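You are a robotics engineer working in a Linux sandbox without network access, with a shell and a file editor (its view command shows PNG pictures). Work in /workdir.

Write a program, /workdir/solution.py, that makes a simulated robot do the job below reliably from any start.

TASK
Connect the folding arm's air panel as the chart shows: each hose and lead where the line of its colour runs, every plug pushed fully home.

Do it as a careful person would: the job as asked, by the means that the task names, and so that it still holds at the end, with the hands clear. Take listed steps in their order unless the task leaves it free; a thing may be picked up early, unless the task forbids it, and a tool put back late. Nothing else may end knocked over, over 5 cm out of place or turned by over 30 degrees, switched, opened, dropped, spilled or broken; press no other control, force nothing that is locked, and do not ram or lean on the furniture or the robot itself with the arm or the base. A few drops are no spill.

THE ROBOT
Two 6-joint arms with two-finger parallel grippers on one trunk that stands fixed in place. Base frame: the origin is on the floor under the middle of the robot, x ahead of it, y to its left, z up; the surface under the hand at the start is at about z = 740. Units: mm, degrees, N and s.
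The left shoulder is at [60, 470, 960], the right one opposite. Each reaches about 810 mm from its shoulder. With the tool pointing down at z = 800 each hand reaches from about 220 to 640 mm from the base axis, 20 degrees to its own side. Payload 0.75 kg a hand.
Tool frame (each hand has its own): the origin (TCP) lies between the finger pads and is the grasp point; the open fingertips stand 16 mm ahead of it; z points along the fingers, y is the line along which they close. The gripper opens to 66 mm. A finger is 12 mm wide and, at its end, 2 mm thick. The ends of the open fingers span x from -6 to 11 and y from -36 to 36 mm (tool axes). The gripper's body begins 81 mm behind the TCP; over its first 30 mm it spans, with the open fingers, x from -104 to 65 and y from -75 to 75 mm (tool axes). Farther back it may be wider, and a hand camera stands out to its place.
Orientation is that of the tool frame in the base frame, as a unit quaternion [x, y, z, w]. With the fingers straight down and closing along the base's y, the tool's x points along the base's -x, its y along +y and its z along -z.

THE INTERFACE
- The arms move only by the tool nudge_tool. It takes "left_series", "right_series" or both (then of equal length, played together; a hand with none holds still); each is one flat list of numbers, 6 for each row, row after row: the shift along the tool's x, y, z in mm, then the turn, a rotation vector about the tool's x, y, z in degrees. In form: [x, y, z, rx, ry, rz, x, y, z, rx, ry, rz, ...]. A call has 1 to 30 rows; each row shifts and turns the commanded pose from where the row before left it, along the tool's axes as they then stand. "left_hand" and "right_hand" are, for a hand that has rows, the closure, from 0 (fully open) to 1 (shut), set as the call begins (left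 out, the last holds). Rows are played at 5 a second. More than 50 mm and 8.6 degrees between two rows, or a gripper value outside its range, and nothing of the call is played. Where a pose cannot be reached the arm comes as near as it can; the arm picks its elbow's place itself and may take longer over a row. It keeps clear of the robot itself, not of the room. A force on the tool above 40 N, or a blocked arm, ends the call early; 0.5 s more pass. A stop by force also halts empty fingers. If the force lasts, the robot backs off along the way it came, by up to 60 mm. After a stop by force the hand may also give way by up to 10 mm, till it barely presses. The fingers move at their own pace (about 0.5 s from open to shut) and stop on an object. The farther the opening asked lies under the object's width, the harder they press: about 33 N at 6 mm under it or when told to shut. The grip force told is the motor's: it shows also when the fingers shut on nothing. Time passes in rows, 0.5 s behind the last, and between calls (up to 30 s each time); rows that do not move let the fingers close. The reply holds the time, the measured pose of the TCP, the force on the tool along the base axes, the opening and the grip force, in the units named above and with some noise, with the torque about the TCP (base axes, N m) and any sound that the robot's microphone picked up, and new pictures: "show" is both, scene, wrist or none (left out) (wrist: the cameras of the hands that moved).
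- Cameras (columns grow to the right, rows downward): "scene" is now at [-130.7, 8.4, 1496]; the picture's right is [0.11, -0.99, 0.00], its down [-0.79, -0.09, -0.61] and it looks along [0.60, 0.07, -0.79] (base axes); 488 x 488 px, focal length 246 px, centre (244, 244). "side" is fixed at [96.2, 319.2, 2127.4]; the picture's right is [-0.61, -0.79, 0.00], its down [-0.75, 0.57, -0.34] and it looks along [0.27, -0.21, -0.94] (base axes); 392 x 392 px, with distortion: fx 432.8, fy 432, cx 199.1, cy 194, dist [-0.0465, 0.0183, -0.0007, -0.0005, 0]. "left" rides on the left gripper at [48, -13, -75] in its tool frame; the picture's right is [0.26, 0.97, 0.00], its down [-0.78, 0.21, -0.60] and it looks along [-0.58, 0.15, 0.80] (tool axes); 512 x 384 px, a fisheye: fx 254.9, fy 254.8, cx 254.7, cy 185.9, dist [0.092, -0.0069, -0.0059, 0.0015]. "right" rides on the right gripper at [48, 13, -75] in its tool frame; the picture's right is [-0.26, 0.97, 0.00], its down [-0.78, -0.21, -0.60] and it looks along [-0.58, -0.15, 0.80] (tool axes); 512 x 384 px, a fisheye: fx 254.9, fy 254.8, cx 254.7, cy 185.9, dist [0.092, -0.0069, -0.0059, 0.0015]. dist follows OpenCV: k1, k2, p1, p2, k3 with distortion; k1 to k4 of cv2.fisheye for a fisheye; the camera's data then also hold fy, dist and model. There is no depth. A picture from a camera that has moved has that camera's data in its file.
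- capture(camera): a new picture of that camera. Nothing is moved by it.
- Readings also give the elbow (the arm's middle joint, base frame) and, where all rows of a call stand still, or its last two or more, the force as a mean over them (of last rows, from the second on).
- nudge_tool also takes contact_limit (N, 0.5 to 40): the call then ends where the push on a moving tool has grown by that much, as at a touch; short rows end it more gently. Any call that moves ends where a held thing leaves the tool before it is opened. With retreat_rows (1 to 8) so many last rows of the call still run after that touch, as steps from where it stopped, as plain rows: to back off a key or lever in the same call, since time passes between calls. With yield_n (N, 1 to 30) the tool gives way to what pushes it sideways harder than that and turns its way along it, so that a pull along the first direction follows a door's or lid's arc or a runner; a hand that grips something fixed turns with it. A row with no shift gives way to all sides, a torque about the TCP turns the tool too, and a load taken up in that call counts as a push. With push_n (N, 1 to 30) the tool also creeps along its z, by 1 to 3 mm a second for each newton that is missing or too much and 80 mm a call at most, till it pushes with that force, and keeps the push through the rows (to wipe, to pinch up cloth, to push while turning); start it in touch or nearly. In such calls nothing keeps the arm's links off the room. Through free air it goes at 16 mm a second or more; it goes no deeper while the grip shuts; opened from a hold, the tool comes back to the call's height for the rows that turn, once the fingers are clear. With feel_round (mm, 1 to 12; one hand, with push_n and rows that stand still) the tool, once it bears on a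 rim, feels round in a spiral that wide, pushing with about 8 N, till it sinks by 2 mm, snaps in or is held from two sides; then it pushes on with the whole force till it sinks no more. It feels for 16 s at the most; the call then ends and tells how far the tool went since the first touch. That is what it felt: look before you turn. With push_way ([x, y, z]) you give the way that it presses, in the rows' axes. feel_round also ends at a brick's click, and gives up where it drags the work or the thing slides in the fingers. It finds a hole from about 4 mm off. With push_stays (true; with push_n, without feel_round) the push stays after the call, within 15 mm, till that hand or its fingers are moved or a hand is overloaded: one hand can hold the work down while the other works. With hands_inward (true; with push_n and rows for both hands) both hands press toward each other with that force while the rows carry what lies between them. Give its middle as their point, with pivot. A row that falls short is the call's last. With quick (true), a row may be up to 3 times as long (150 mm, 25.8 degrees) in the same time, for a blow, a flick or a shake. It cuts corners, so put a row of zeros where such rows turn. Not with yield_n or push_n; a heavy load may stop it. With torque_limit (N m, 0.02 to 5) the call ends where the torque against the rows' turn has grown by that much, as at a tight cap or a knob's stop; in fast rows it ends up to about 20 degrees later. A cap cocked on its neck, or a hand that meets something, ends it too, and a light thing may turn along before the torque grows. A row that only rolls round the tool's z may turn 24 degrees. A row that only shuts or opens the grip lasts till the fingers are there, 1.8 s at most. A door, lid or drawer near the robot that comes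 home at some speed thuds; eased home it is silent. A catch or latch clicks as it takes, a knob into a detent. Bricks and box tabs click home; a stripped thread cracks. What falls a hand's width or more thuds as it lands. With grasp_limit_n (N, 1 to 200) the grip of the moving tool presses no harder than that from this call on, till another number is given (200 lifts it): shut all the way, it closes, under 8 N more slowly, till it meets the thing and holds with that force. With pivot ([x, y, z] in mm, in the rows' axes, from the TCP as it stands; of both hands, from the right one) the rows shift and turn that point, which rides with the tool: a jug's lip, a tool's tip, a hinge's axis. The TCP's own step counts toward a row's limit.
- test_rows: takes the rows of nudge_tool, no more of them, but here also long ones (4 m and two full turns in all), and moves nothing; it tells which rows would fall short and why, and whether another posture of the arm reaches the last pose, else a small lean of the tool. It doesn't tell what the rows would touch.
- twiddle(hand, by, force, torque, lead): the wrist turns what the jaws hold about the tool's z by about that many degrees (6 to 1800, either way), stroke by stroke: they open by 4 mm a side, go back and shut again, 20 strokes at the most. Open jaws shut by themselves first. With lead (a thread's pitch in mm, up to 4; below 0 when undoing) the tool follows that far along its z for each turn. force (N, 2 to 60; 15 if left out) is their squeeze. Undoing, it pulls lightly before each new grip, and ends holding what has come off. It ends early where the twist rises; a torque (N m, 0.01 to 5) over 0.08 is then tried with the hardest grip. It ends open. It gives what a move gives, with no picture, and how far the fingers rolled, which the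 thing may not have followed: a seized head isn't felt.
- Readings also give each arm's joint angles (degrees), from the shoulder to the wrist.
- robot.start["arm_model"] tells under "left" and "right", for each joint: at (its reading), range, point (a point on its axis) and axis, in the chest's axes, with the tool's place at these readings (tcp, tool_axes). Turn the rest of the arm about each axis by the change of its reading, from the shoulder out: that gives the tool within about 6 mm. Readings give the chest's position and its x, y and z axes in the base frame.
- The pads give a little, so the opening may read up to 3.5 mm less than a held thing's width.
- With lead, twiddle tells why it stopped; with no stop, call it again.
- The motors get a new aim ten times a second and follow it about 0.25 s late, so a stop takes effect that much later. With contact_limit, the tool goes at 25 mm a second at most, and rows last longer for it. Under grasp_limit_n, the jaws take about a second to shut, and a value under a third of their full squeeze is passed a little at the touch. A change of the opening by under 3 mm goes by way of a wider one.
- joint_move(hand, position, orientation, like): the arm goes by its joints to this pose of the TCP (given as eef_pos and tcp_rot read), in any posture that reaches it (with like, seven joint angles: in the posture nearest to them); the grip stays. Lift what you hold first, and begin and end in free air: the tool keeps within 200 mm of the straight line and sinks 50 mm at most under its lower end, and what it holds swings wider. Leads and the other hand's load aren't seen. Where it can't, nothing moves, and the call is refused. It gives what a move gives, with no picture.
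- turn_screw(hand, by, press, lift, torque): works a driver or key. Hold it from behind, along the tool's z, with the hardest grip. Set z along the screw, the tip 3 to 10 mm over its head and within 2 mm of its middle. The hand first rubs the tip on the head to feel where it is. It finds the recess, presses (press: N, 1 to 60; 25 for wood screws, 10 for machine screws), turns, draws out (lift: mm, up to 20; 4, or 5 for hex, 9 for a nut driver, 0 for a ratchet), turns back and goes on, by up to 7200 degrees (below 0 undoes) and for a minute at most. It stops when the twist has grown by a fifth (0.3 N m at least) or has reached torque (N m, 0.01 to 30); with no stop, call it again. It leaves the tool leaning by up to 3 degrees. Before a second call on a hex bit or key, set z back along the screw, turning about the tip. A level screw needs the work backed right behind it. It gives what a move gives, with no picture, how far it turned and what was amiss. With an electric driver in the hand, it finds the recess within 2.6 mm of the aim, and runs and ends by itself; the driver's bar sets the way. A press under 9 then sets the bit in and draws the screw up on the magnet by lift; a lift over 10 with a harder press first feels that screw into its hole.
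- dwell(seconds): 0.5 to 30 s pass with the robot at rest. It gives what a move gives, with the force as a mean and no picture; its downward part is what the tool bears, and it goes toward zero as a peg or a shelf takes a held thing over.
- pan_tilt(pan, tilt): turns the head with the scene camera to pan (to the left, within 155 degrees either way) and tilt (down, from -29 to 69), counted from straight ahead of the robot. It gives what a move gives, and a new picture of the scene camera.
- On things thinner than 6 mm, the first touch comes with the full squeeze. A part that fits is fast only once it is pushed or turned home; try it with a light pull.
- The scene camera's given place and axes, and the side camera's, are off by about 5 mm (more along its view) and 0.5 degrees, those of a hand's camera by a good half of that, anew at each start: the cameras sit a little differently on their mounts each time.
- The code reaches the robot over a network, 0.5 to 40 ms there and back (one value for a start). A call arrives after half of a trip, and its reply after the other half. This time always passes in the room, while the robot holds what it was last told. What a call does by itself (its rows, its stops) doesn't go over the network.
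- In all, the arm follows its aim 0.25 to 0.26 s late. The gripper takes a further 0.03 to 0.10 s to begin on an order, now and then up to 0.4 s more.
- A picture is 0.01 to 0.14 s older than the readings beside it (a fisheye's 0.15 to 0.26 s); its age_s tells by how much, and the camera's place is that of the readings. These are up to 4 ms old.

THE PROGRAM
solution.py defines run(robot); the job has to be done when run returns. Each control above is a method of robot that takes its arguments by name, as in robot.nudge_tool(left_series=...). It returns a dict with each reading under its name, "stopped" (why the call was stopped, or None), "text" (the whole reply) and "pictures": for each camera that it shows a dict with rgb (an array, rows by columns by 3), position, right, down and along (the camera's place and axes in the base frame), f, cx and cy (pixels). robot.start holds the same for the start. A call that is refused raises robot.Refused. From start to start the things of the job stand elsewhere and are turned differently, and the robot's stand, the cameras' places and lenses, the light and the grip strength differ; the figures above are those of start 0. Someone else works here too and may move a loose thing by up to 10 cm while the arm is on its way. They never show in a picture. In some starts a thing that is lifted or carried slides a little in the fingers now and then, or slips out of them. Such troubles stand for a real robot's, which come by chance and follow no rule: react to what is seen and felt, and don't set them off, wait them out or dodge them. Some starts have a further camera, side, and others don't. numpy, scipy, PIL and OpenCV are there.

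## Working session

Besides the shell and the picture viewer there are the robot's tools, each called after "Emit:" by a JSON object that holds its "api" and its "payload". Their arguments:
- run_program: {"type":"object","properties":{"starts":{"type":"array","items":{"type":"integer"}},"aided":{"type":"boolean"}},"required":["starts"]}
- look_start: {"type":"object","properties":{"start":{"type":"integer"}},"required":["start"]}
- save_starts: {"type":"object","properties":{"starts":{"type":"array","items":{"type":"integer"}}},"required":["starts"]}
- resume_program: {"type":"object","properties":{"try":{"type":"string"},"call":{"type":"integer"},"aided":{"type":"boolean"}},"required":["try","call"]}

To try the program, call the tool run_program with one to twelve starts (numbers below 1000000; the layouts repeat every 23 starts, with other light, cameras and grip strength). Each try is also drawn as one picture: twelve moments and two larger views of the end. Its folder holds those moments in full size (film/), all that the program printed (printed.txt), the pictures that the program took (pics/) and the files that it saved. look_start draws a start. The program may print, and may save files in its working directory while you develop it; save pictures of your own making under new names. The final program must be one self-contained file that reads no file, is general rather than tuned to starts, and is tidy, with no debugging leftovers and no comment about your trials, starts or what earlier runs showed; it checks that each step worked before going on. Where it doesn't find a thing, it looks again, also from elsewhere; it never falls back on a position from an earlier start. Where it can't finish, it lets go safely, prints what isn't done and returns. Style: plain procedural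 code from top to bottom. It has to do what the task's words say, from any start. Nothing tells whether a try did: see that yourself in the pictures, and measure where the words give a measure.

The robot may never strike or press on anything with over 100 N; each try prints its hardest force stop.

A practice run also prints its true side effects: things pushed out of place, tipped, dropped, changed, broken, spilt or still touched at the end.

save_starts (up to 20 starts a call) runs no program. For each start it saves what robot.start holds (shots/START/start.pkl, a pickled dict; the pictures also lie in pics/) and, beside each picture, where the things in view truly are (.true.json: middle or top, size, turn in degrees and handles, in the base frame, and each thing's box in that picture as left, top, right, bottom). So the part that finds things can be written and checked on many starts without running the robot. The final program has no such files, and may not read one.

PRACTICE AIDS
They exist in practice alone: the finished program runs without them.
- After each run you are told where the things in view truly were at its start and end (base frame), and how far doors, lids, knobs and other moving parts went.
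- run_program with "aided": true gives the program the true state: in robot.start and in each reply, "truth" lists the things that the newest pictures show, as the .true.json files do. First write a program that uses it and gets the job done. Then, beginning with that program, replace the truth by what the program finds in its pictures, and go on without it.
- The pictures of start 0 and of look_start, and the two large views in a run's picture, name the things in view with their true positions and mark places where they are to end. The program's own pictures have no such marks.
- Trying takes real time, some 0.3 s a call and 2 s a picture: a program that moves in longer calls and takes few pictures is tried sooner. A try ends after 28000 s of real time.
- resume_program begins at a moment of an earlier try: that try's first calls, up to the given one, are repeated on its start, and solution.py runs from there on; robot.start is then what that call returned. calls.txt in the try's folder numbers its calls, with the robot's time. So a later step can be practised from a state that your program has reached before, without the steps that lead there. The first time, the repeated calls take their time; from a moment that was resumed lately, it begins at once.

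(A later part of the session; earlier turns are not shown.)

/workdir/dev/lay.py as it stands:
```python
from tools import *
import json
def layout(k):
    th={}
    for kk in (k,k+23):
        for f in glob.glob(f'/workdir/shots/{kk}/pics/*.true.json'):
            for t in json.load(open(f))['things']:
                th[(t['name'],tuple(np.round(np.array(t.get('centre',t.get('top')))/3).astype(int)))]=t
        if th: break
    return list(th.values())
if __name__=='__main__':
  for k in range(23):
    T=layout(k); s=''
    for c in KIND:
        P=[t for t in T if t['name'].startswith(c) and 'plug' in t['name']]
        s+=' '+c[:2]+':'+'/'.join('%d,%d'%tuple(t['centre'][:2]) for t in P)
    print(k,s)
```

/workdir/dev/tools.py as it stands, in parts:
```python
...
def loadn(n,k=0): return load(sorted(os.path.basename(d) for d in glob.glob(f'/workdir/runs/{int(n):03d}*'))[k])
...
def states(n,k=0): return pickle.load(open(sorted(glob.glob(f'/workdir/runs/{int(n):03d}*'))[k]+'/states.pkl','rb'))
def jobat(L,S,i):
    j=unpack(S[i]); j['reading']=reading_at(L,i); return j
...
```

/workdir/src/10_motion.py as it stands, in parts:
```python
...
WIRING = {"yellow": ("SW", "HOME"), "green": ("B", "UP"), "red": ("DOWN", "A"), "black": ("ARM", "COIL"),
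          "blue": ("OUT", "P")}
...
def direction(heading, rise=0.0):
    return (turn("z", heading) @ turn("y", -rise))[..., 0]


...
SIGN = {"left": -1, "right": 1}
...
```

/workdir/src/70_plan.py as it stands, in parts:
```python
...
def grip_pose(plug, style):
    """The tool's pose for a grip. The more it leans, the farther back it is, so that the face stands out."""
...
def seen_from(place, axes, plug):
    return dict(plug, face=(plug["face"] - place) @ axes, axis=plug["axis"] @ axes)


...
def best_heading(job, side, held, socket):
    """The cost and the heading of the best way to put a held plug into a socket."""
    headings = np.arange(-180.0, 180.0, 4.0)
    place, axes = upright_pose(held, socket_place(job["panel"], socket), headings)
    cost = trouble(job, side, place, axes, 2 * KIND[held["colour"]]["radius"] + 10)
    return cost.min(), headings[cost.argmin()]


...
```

View /workdir/runs/012_start3/film.png

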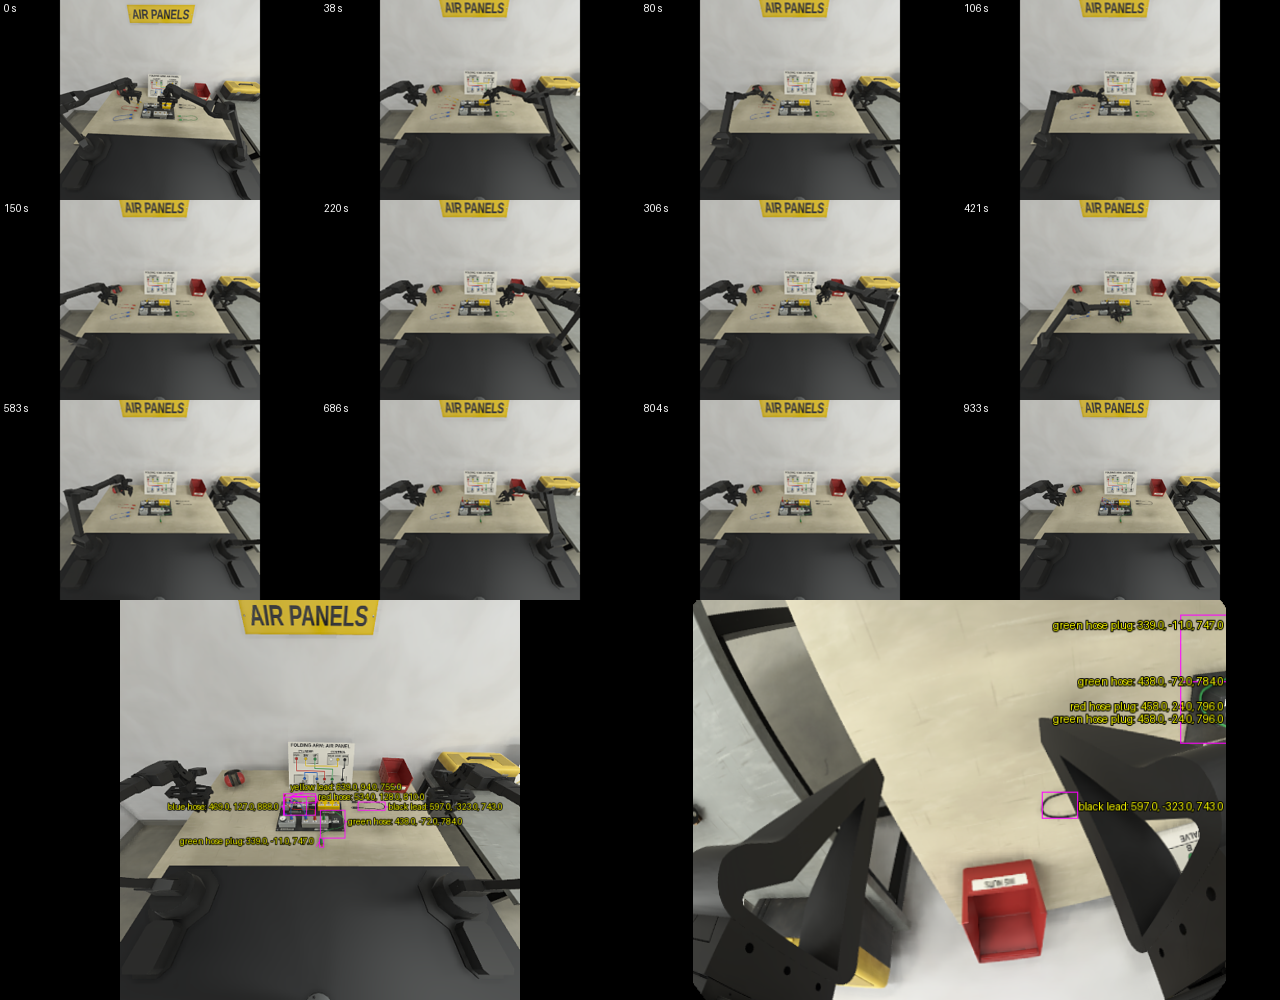

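```bash
cd /workdir/dev; python3 lay.py; grep -h PLAN ../runs/012_start3/printed.txt | cut -c1-150 | head -40
```

```text
0  re:476,354/517,370 gr:342,-133/381,-162 bl:339,300/383,281 ye:591,344/633,370 bl:594,-192/640,-179
1  re:486,326/533,337 gr:326,-134/370,-114 bl:294,188/341,189 ye:661,281/702,305 bl:405,-195/452,-186
2  re:472,339/520,342 gr:385,-197/433,-198 bl:286,242/327,217 ye:575,323/623,327 bl:497,-242/542,-226
3  re:501,311/549,304 gr:403,-191/451,-187 bl:398,334/445,343 ye:603,304/646,281 bl:576,-214/624,-215
4  re:457,300/499,324 gr:321,-151/365,-132 bl:308,175/347,204 ye:670,295/710,322 bl:502,-237/550,-241
5  re:498,306/546,307 gr:341,-206/387,-221 bl:408,338/453,354 ye:644,345/689,328 bl:519,-205/566,-193
6  re:476,310/523,303 gr:387,-253/430,-247 bl:345,272/385,298 ye:566,350/614,346 bl:533,-236/554,-274
7  re:497,287/536,316 gr:419,-189/465,-195 bl:340,295/387,296 ye:597,332/645,328 bl:501,-209/548,-214
8  re:443,294/489,282 gr:321,-230/360,-202 bl:321,229/363,252 ye:559,367/607,365 bl:564,-236/610,-223
9  re:472,327/512,327 gr:346,-223/392,-208 bl:318,219/362,201 ye:599,306/633,330 bl:477,-224/525,-228
10  re:502,316/550,310 gr:375,-178/416,-203 bl:372,294/420,287 ye:614,335/659,317 bl:512,-206/559,-199
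11  re:487,335/531,327 gr:386,-204/438,-197 bl:294,261/336,282 ye:634,286/683,283 bl:512,-197/544,-233
12  re:471,353/518,348 gr:390,-233/436,-221 bl:323,251/367,231 ye:604,367/645,341 bl:575,-229/620,-247
13  re:430,345/478,349 gr:275,-81/316,-106 bl:290,229/330,255 ye:567,327/614,333 bl:510,-180/553,-202
14  re:471,336/519,342 gr:281,-76/328,-86 bl:379,279/417,308 ye:564,291/612,293 bl:580,-197/628,-191
15  re:493,261/540,253 gr:271,-267/316,-249 bl:391,234/437,220 ye:600,189/644,208 bl:554,-337/601,-327
16  re:495,325/543,324 gr:329,-131/373,-112 bl:394,331/442,329 ye:655,322/701,335 bl:450,-198/493,-220
17  re:504,304/552,306 gr:319,-105/367,-103 bl:313,229/353,255 ye:654,308/702,305 bl:588,-202/627,-230
18  re:462,300/514,314 gr:336,-191/382,-175 bl:369,330/410,296 ye:629,321/672,302 bl:571,-244/618,-235
19  re:497,313/544,306 gr:351,-196/398,-186 bl:308,203/353,217 ye:602,317/649,305 bl:546,-212/586,-185
20  re:486,368/532,379 gr:287,-120/331,-138 bl:305,261/352,249 ye:597,383/645,379 bl:549,-205/590,-180
21  re:482,227/529,231 gr:280,-220/328,-224 bl:390,205/438,212 ye:580,190/627,198 bl:542,-300/589,-295
22  re:493,210/534,184 gr:300,-178/348,-179 bl:378,232/419,208 ye:592,249/639,239 bl:628,-294/671,-273
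47 PLAN yellow SW 7.7 left (0, 22, 39) False t 74.3
128 PLAN yellow HOME 24.7 left (0, -22, 35) ('yel631.9,320.5,746.5 h15 r0 s0.00', (0, 0, 39)) t 169.8
196 PLAN green B 1.8 right (0, 0, 45) False t 274.3
221 PLAN green UP 24.5 right (0, 0, 5) ('gre288.0,0.0,747.5 h180 r0 s0.00', None) t 306.1
243 PLAN green UP 10.7 left (0, 0, 5) ('gre329.5,-1.9,747.5 h-105 r0 s0.00', (0, 0, 45)) t 335.8
264 PLAN green UP 11.0 left (0, 0, 5) ('gre329.5,-21.9,747.5 h-105 r0 s0.00', (0, 0, 45)) t 368.4
286 PLAN green UP 12.0 left (0, 12, 5) ('gre329.5,38.1,747.5 h-105 r0 s0.00', (0, 0, 45)) t 408.1
305 PLAN green UP 19.7 left (0, 12, 5) ('gre329.5,18.1,747.5 h-105 r0 s0.00', (0, 0, 45)) t 437.4
396 PLAN red DOWN 2.0 left (0, 0, 45) False t 583.1
423 PLAN red A 10.8 left (0, 0, 5) ('red531.7,341.0,747.5 h30 r0 s0.00', (0, 0, 45)) t 619.6
469 PLAN black ARM 3.3 right (0, 0, 45) False t 680.5
480 PLAN black ARM 5.2 right (0, -12, 45) False t 699.5
491 PLAN black ARM 11.4 right (0, 0, 45) False t 717.8
502 PLAN black ARM 13.0 right (0, -12, 45) False t 737.3
567 PLAN blue OUT 1.5 left (0, 0, 45) False t 830.0
593 PLAN blue P 8.3 left (0, 0, 5) ('blu350.0,262.0,747.5 h90 r0 s0.00', (0, 0, 45)) t 864.9
```

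```bash
cd /workdir/dev; cat > t30.py <<'E'
from tools import *
for k in (0,1,2):
    L=loadn(12,k); S=states(12,k); job=jobat(L,S,47); job['home']=[]; print(job['panel'],np.round(job['chart']))
    for col,socks in WIRING.items():
        for s in socks:
            out=''
            for side in SIGN:
                out+=' '+side[0]+':'
                for a in (40,45,50,55,60,65,70,80):
                    sample={"colour": col, "face": np.zeros(3), "axis": direction(0.0)}
                    c,h=best_heading(job,side,seen_from(*grip_pose(sample,(0,0,90-a)),sample),s)
                    out+=' %4.1f/%-4d'%(c,h) if np.isfinite(c) else '    -     '
            print('%-4s'%s,out); job['home'].append(s)
E
python3 t30.py
```

```text
[453.96 -40.73   0.61] [[ 268.  500.   40.  260. 1010.    0.]
 [ 278.  500.  260.  480. 1010.    0.]]
SW    l:  0.6/-76   0.6/-76   0.6/-72   0.7/-72   1.0/-72   1.4/-68   2.0/-84   3.8/-76  r:    -         -         -         -         -         -         -         -     
HOME  l:  2.4/-40   2.5/-24   2.6/-68   3.1/-16   5.0/-56   6.8/-56   8.6/-52  10.9/-52  r:  2.2/56    2.2/64    2.2/68    2.2/68    2.3/68    2.4/68    2.7/64    5.0/64  
B     l:  0.7/-92   0.7/-4    0.7/-4    0.7/-8    0.8/-8    0.9/-8    1.2/-8    2.8/-8   r:  1.0/88    1.0/88    1.0/12    1.0/16    1.1/16    1.2/16    1.5/16    3.0/20  
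UP    l:  0.9/12    0.9/12    1.0/8     1.6/4     3.9/4       -         -         -      r:    -         -         -         -         -         -         -         -     
DOWN  l:  0.5/-76   0.5/-72   0.5/-72   0.5/-68   0.6/-68   0.7/-68   1.0/-68   2.6/-68  r:    -         -         -         -         -         -         -         -     
A     l:  0.5/-96   0.5/-96   0.7/-92   0.7/-8    0.7/-8    0.8/-4    1.0/0     2.6/0    r:  4.0/12    3.4/12    3.0/12    2.8/12    2.6/16    2.5/16    2.6/16    3.9/20  
ARM   l:    -         -         -         -         -         -         -         -      r:  1.5/64    1.5/68    1.5/72    1.5/72    1.6/72    1.6/68    1.8/68    3.5/68  
COIL  l:  1.7/-12   1.6/-8    1.6/-8    1.5/-12   1.5/-12   1.6/-12   1.7/-16   3.2/-20  r:  0.6/96    0.6/92    0.6/92    0.6/92    0.7/88    0.8/88    1.0/88    2.6/88  
OUT   l:  0.3/36    0.3/32    0.4/28    0.5/28    0.6/20    0.8/20    1.2/20    2.7/20   r:    -         -         -         -         -         -         -         -     
P     l:  1.0/-4    0.9/-4    0.7/-4    0.7/-4    0.7/-4    0.8/0     1.0/4     2.6/8    r: 12.2/76      -      10.5/24    8.9/24    7.6/24    6.7/24   11.3/28      -     
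[ 454.72 -187.17    0.33] [[ 202.  500. -305.  -85. 1010.    0.]
 [ 218.  500.  -85.  135. 1010.    0.]]
SW    l:  1.5/-64   1.5/-72   1.6/-72   1.6/-72   1.9/-72   2.2/-68   2.8/-68   5.1/-76  r:    -       3.9/44    4.0/60    4.5/64    6.3/60   10.4/60   11.0/56   12.5/52  
HOME  l:    -         -         -         -         -         -         -         -      r:  0.7/72    0.7/72    0.8/72    0.8/72    0.9/68    1.1/68    1.5/68    3.7/68  
B     l:  3.1/-56   3.0/-44   3.0/-36   3.0/-32   3.1/-32   3.2/-32   3.4/-36   5.8/-36  r:  0.4/100   0.4/-12   0.4/-12   0.5/-8    0.6/-8    0.7/-4    1.0/-8    2.6/-12 
UP    l:  5.9/-20   4.7/-16   4.0/-12   3.7/-16   5.7/-16     -         -         -      r:  2.1/24    2.1/20    2.3/16    2.8/12    4.6/60    6.1/52      -         -     
DOWN  l:  1.0/-72   1.0/-72   1.0/-72   1.0/-72   1.1/-72   1.1/-68   1.3/-68   3.0/-68  r:    -         -         -         -         -         -         -         -     
A     l:  1.6/-76   1.6/-84   1.6/-24   1.7/-24   1.7/-24   1.9/-24   2.2/-28   4.0/-24  r:  0.7/-16   0.6/-12   0.6/-12   0.7/-8    0.7/-4    0.8/0     1.0/0     2.6/0   
ARM   l:    -         -         -         -         -         -         -         -      r:  0.6/72    0.6/72    0.6/72    0.7/72    0.7/68    0.8/68    1.1/68    2.7/68  
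COIL  l:    -         -         -         -         -         -         -         -      r:  0.3/100   0.3/96    0.3/92    0.4/92    0.5/92    0.7/92    0.9/92    2.5/96  
OUT   l:  0.6/-96   0.7/4     0.8/4     0.9/4     1.0/8     1.3/8     1.6/8     2.8/4    r:  1.3/24    1.3/20    1.4/20    1.4/20    1.4/20    1.5/24    1.8/24    3.4/20  
P     l:  1.2/-16   1.1/-12   1.1/-12   1.1/-12   1.2/-12   1.3/-16   1.6/-16   3.1/-20  r:  1.1/-8    1.0/-4    1.0/-4    1.0/0     1.0/0     1.0/4     1.2/8     2.7/8   
[461.62 -85.89   0.81] [[ 290.  500. -140.   80. 1010.    0.]
 [ 294.  500.   80.  300. 1010.    0.]]
SW    l:  0.8/-72   0.8/-72   0.8/-72   0.9/-72   1.2/-72   1.6/-68   2.2/-68   4.1/-76  r:    -         -         -         -         -         -         -         -     
HOME  l:    -         -       4.8/-52   5.3/-60   7.1/-60  12.2/-60  13.7/-56     -      r:  1.5/64    1.6/68    1.6/68    1.6/72    1.7/68    1.8/68    2.2/64    4.5/64  
B     l:  1.0/-16   1.0/-12   1.0/-12   1.1/-16   1.1/-16   1.3/-16   1.6/-16   3.1/-20  r:  0.7/92    0.7/4     0.7/4     0.8/8     0.8/8     1.0/12    1.2/8     2.8/12  
UP    l:  1.5/4     1.4/4     1.3/0     1.9/0     4.2/-4      -         -         -      r:    -         -         -         -         -         -         -         -     
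DOWN  l:  0.6/-72   0.6/-72   0.6/-72   0.6/-72   0.7/-68   0.8/-68   1.0/-68   2.7/-68  r:    -         -         -         -         -         -         -         -     
A     l:  0.7/-92   0.7/-92   0.8/-8    0.8/-12   0.8/-8    1.0/-8    1.2/-8    2.8/-8   r:  2.1/4     1.9/4     1.8/4     1.7/8     1.6/8     1.6/12    1.7/12    3.1/20  
ARM   l:    -         -         -         -         -         -         -         -      r:  1.1/68    1.1/72    1.1/72    1.2/72    1.2/68    1.3/68    1.5/64    3.2/64  
COIL  l:  3.9/-20   3.4/-20   3.2/-16   3.0/-16   2.9/-16   2.8/-20   2.9/-20   4.3/-24  r:  0.4/96    0.5/96    0.5/92    0.5/88    0.6/88    0.7/88    0.9/88    2.6/88  
OUT   l:  0.4/24    0.4/20    0.5/20    0.5/16    0.6/16    0.8/16    1.1/16    2.5/16   r:    -         -       5.1/52    5.2/44    5.1/40    6.3/44    6.1/44      -     
P     l:  0.9/-8    0.8/-4    0.7/-4    0.7/-8    0.7/-4    0.8/-4    1.0/0     2.6/0    r:  4.5/16    3.8/12    3.3/12    3.0/12    2.8/16    2.7/16    2.8/16    4.1/20  
```

```bash
cd /workdir; grep -E "socket|held|DAB" runs/015_start0/printed.txt | cut -c1-130 | head -50; grep -h " socket" runs/012_start*/printed.txt | cut -c1-70 | head -60 | paste - - 
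```

```text
11   held along 18.5 perp -9.0 y -0.4 a 87.1 s0.65 T383,282,796/90 Ta85
16   held along 21.9 perp -5.0 y -0.6 a 62.6 s0.82 T386,281,752/109 Ta62
19   held along 22.1 perp -4.9 y -0.4 a 62.9 s0.80 T387,283,799/109 Ta62
21   held along 22.1 perp -6.0 y 0.4 a 65.0 s0.82 T457,202,852/3
21   socket [ 1.9 -2.5  1.2] 3 False
23   held along 22.4 perp -6.2 y 0.2 a 65.1 s0.68 T459,198,825/1
23   socket [ 1.1 -2.6 -0.2] 1 True
26 DAB (8, 0) [8.6 0.3 3.3]
34   held along 19.8 perp -4.8 y -0.4 a 63.9 s0.64 T463,200,810/5
37   held along 20.4 perp -5.7 y 0.2 a 59.2 s0.75 T456,199,821/5
37   socket [ 1.3 -1.6  0.4] 1 True
40 DAB (3.5, 0) [ 3.4 -0.4  4.3]
45   held along 19.8 perp -5.1 y -0.2 a 62.4 s0.71 T462,200,810/1
48   held along 20.0 perp -5.6 y 0.2 a 59.4 s0.78 T458,201,826/1
48   socket [ 1.  -1.5  0.1] 1 True
51 DAB (-3.5, 0) [-4.   0.3  2.1]
56   held along 20.0 perp -6.2 y 0.3 a 58.1 s0.71 T456,197,810/1
59   held along 20.2 perp -5.5 y 0.3 a 59.5 s0.77 T460,200,825/1
59   socket [ 0.9 -1.5 -0. ] 2 True
62 DAB (0, 3.5) [-0.2  4.3  2.2]
67   held along 20.2 perp -5.3 y -0.0 a 58.5 s0.80 T458,200,803/0
70   held along 20.2 perp -5.7 y -0.0 a 58.8 s0.78 T457,199,823/0
70   socket [ 1.2 -1.5  0.3] 1 True
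73 DAB (-5, 0) [-4.8  0.1  2.4]
78   held along 20.1 perp -5.0 y -0.1 a 58.8 s0.69 T454,198,810/0
81   held along 19.9 perp -5.3 y 0.3 a 58.8 s0.78 T460,200,825/0
81   socket [ 1.6 -1.9  0.1] 2 True
84 DAB (1, 1) [0.9 1.3 2.8]
91   held along 20.2 perp -4.7 y -0.1 a 59.0 s0.56 T458,200,796/0
105   held along 22.5 perp -9.6 y -1.0 a 70.0 s0.78 T593,345,795/91 Ta71
110   held along 24.8 perp -6.3 y -0.8 a 55.7 s0.69 T577,382,749/105 Ta58
113   held along 24.5 perp -6.5 y -0.8 a 57.7 s0.77 T573,382,796/105 Ta58
116   held along 25.0 perp -6.5 y 0.4 a 57.3 s0.80 T583,195,852/1
116   socket [-0.8 -2.3 -2. ] 4 False
118   held along 25.1 perp -6.6 y 0.2 a 56.4 s0.77 T580,192,821/0
118   socket [-1.  -2.4 -2.4] 5 True
121 DAB (-6, 0) [-5.8  0.1  2.8]
129   held along 24.8 perp -6.9 y 0.5 a 56.3 s0.75 T580,196,807/0
132   held along 24.9 perp -6.1 y 0.7 a 55.7 s0.82 T580,193,822/1
132   socket [-0.7 -1.5 -2.1] 5 True
135 DAB (2.5, 0) [ 2.6 -0.2  3.5]
140   held along 25.1 perp -6.4 y 0.8 a 54.0 s0.76 T583,189,807/1
143   held along 24.2 perp -6.6 y 0.1 a 58.3 s0.68 T580,192,821/1
143   socket [-1.4 -1.8 -1.3] 5 True
146 DAB (-2.5, 0) [-2.4  1.6  4.5]
151   held along 24.4 perp -6.7 y 0.4 a 58.1 s0.64 T580,194,803/2
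154   held along 24.8 perp -5.9 y 0.5 a 55.5 s0.81 T581,191,821/3
154   socket [-1.5 -1.8 -1.2] 5 True
157 DAB (0, 2.5) [-0.7  1.3  0.6]
162   held along 24.7 perp -6.7 y 0.4 a 55.7 s0.62 T580,193,803/1
67   socket [ 0.5 -1.2  1.3] 2 True	69   socket [ 0.4 -1.8  0. ] 3 True
93   socket [-2.3 -0.8 -0.1] 3 True	95   socket [-2.3 -0.8 -0.6] 3 True
100   socket [-1.8 -1.  -0.3] 2 False	106   socket [-1.6 -1.1 -0.2] 2 False
112   socket [-1.7 -1.  -0.3] 2 False	118   socket [-1.7 -0.9 -0.5] 2 False
124   socket [-1.5 -0.9 -0.6] 2 False	130   socket [-1.7 -1.  -0.3] 2 False
306   socket [ 1.7 -1.4 -1.8] 6 True	308   socket [ 1.2 -1.9 -1.2] 4 True
390   socket [ 0.2 -0.9  1.1] 2 True	392   socket [-0.7 -1.3  0.8] 2 True
451   socket [-1.6 -1.2 -1.8] 4 True	453   socket [-0.7 -0.6 -1.5] 4 True
529   socket [-1.7  1.4 -1.3] 3 False	531   socket [-1.9  2.6 -1.8] 3 True
536   socket [-8.8  0.8 -3.1] 1 False	542   socket [-8.5  0.8 -3.1] 1 False
548   socket [-0.9  0.7 -1.7] 2 False	554   socket [-0.  0.  0.] 0 False
560   socket [-0.  0.  0.] 0 False	566   socket [ 0. -0. -0.] 0 False
587   socket [-2.2  1.6 -1.3] 3 True	589   socket [-2.2  1.9 -2.2] 4 True
594   socket [-1.2  1.4 -1.6] 2 False	600   socket [-1.6  1.1 -1.5] 3 False
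717   socket [-0.8 -3.6 -1.3] 5 True	719   socket [-1.5 -2.9 -2.8] 5 True
724   socket [-1.  -2.7 -2.2] 3 True	730   socket [-0.9 -1.9 -1.5] 2 True
736   socket [-0.9 -2.6 -1.1] 4 True	742   socket [-1.2 -3.1 -1.2] 4 True
748   socket [-1.5 -3.6 -0.7] 4 True	754   socket [-0.5 -1.9 -1.4] 3 True
778   socket [2.  0.1 0.6] 1 True	780   socket [ 1.5 -0.6  0.4] 1 True
820   socket [ 0.5 -0.5 -1.4] 5 True	822   socket [-1.  -0.6 -0.6] 3 True
68   socket [-0.5  0.3 -1.6] 8 True	70   socket [-0.3  0.2 -1.5] 7 True
75   socket [-0.4  0.6 -0.7] 5 True	81   socket [-0.5  0.9 -0.9] 5 True
87   socket [-0.   0.4 -1.2] 5 True	93   socket [ 0.   0.5 -0.8] 5 True
99   socket [-0.6  0.7 -1. ] 5 True	105   socket [-0.2  0.5 -1.1] 5 True
135   socket [-0.4 -0.4 -1.3] 8 True	137   socket [ 0.8  0.3 -1.5] 6 True
142   socket [-0.2  0.5 -1. ] 5 True	148   socket [-0.3  0.6 -0.8] 5 True
154   socket [ 0.2  0.7 -0.8] 6 True	160   socket [-0.1  0.3 -0.7] 5 True
166   socket [ 0.1  0.7 -0.8] 6 True	172   socket [-0.   0.5 -1.2] 5 True
194   socket [-0.   0.1 -1.2] 8 True	196   socket [-0.2 -0.2 -1.5] 6 True
201   socket [ 0.3  0.5 -1.1] 6 True	207   socket [ 0.3 -0.9 -2. ] 5 True
```

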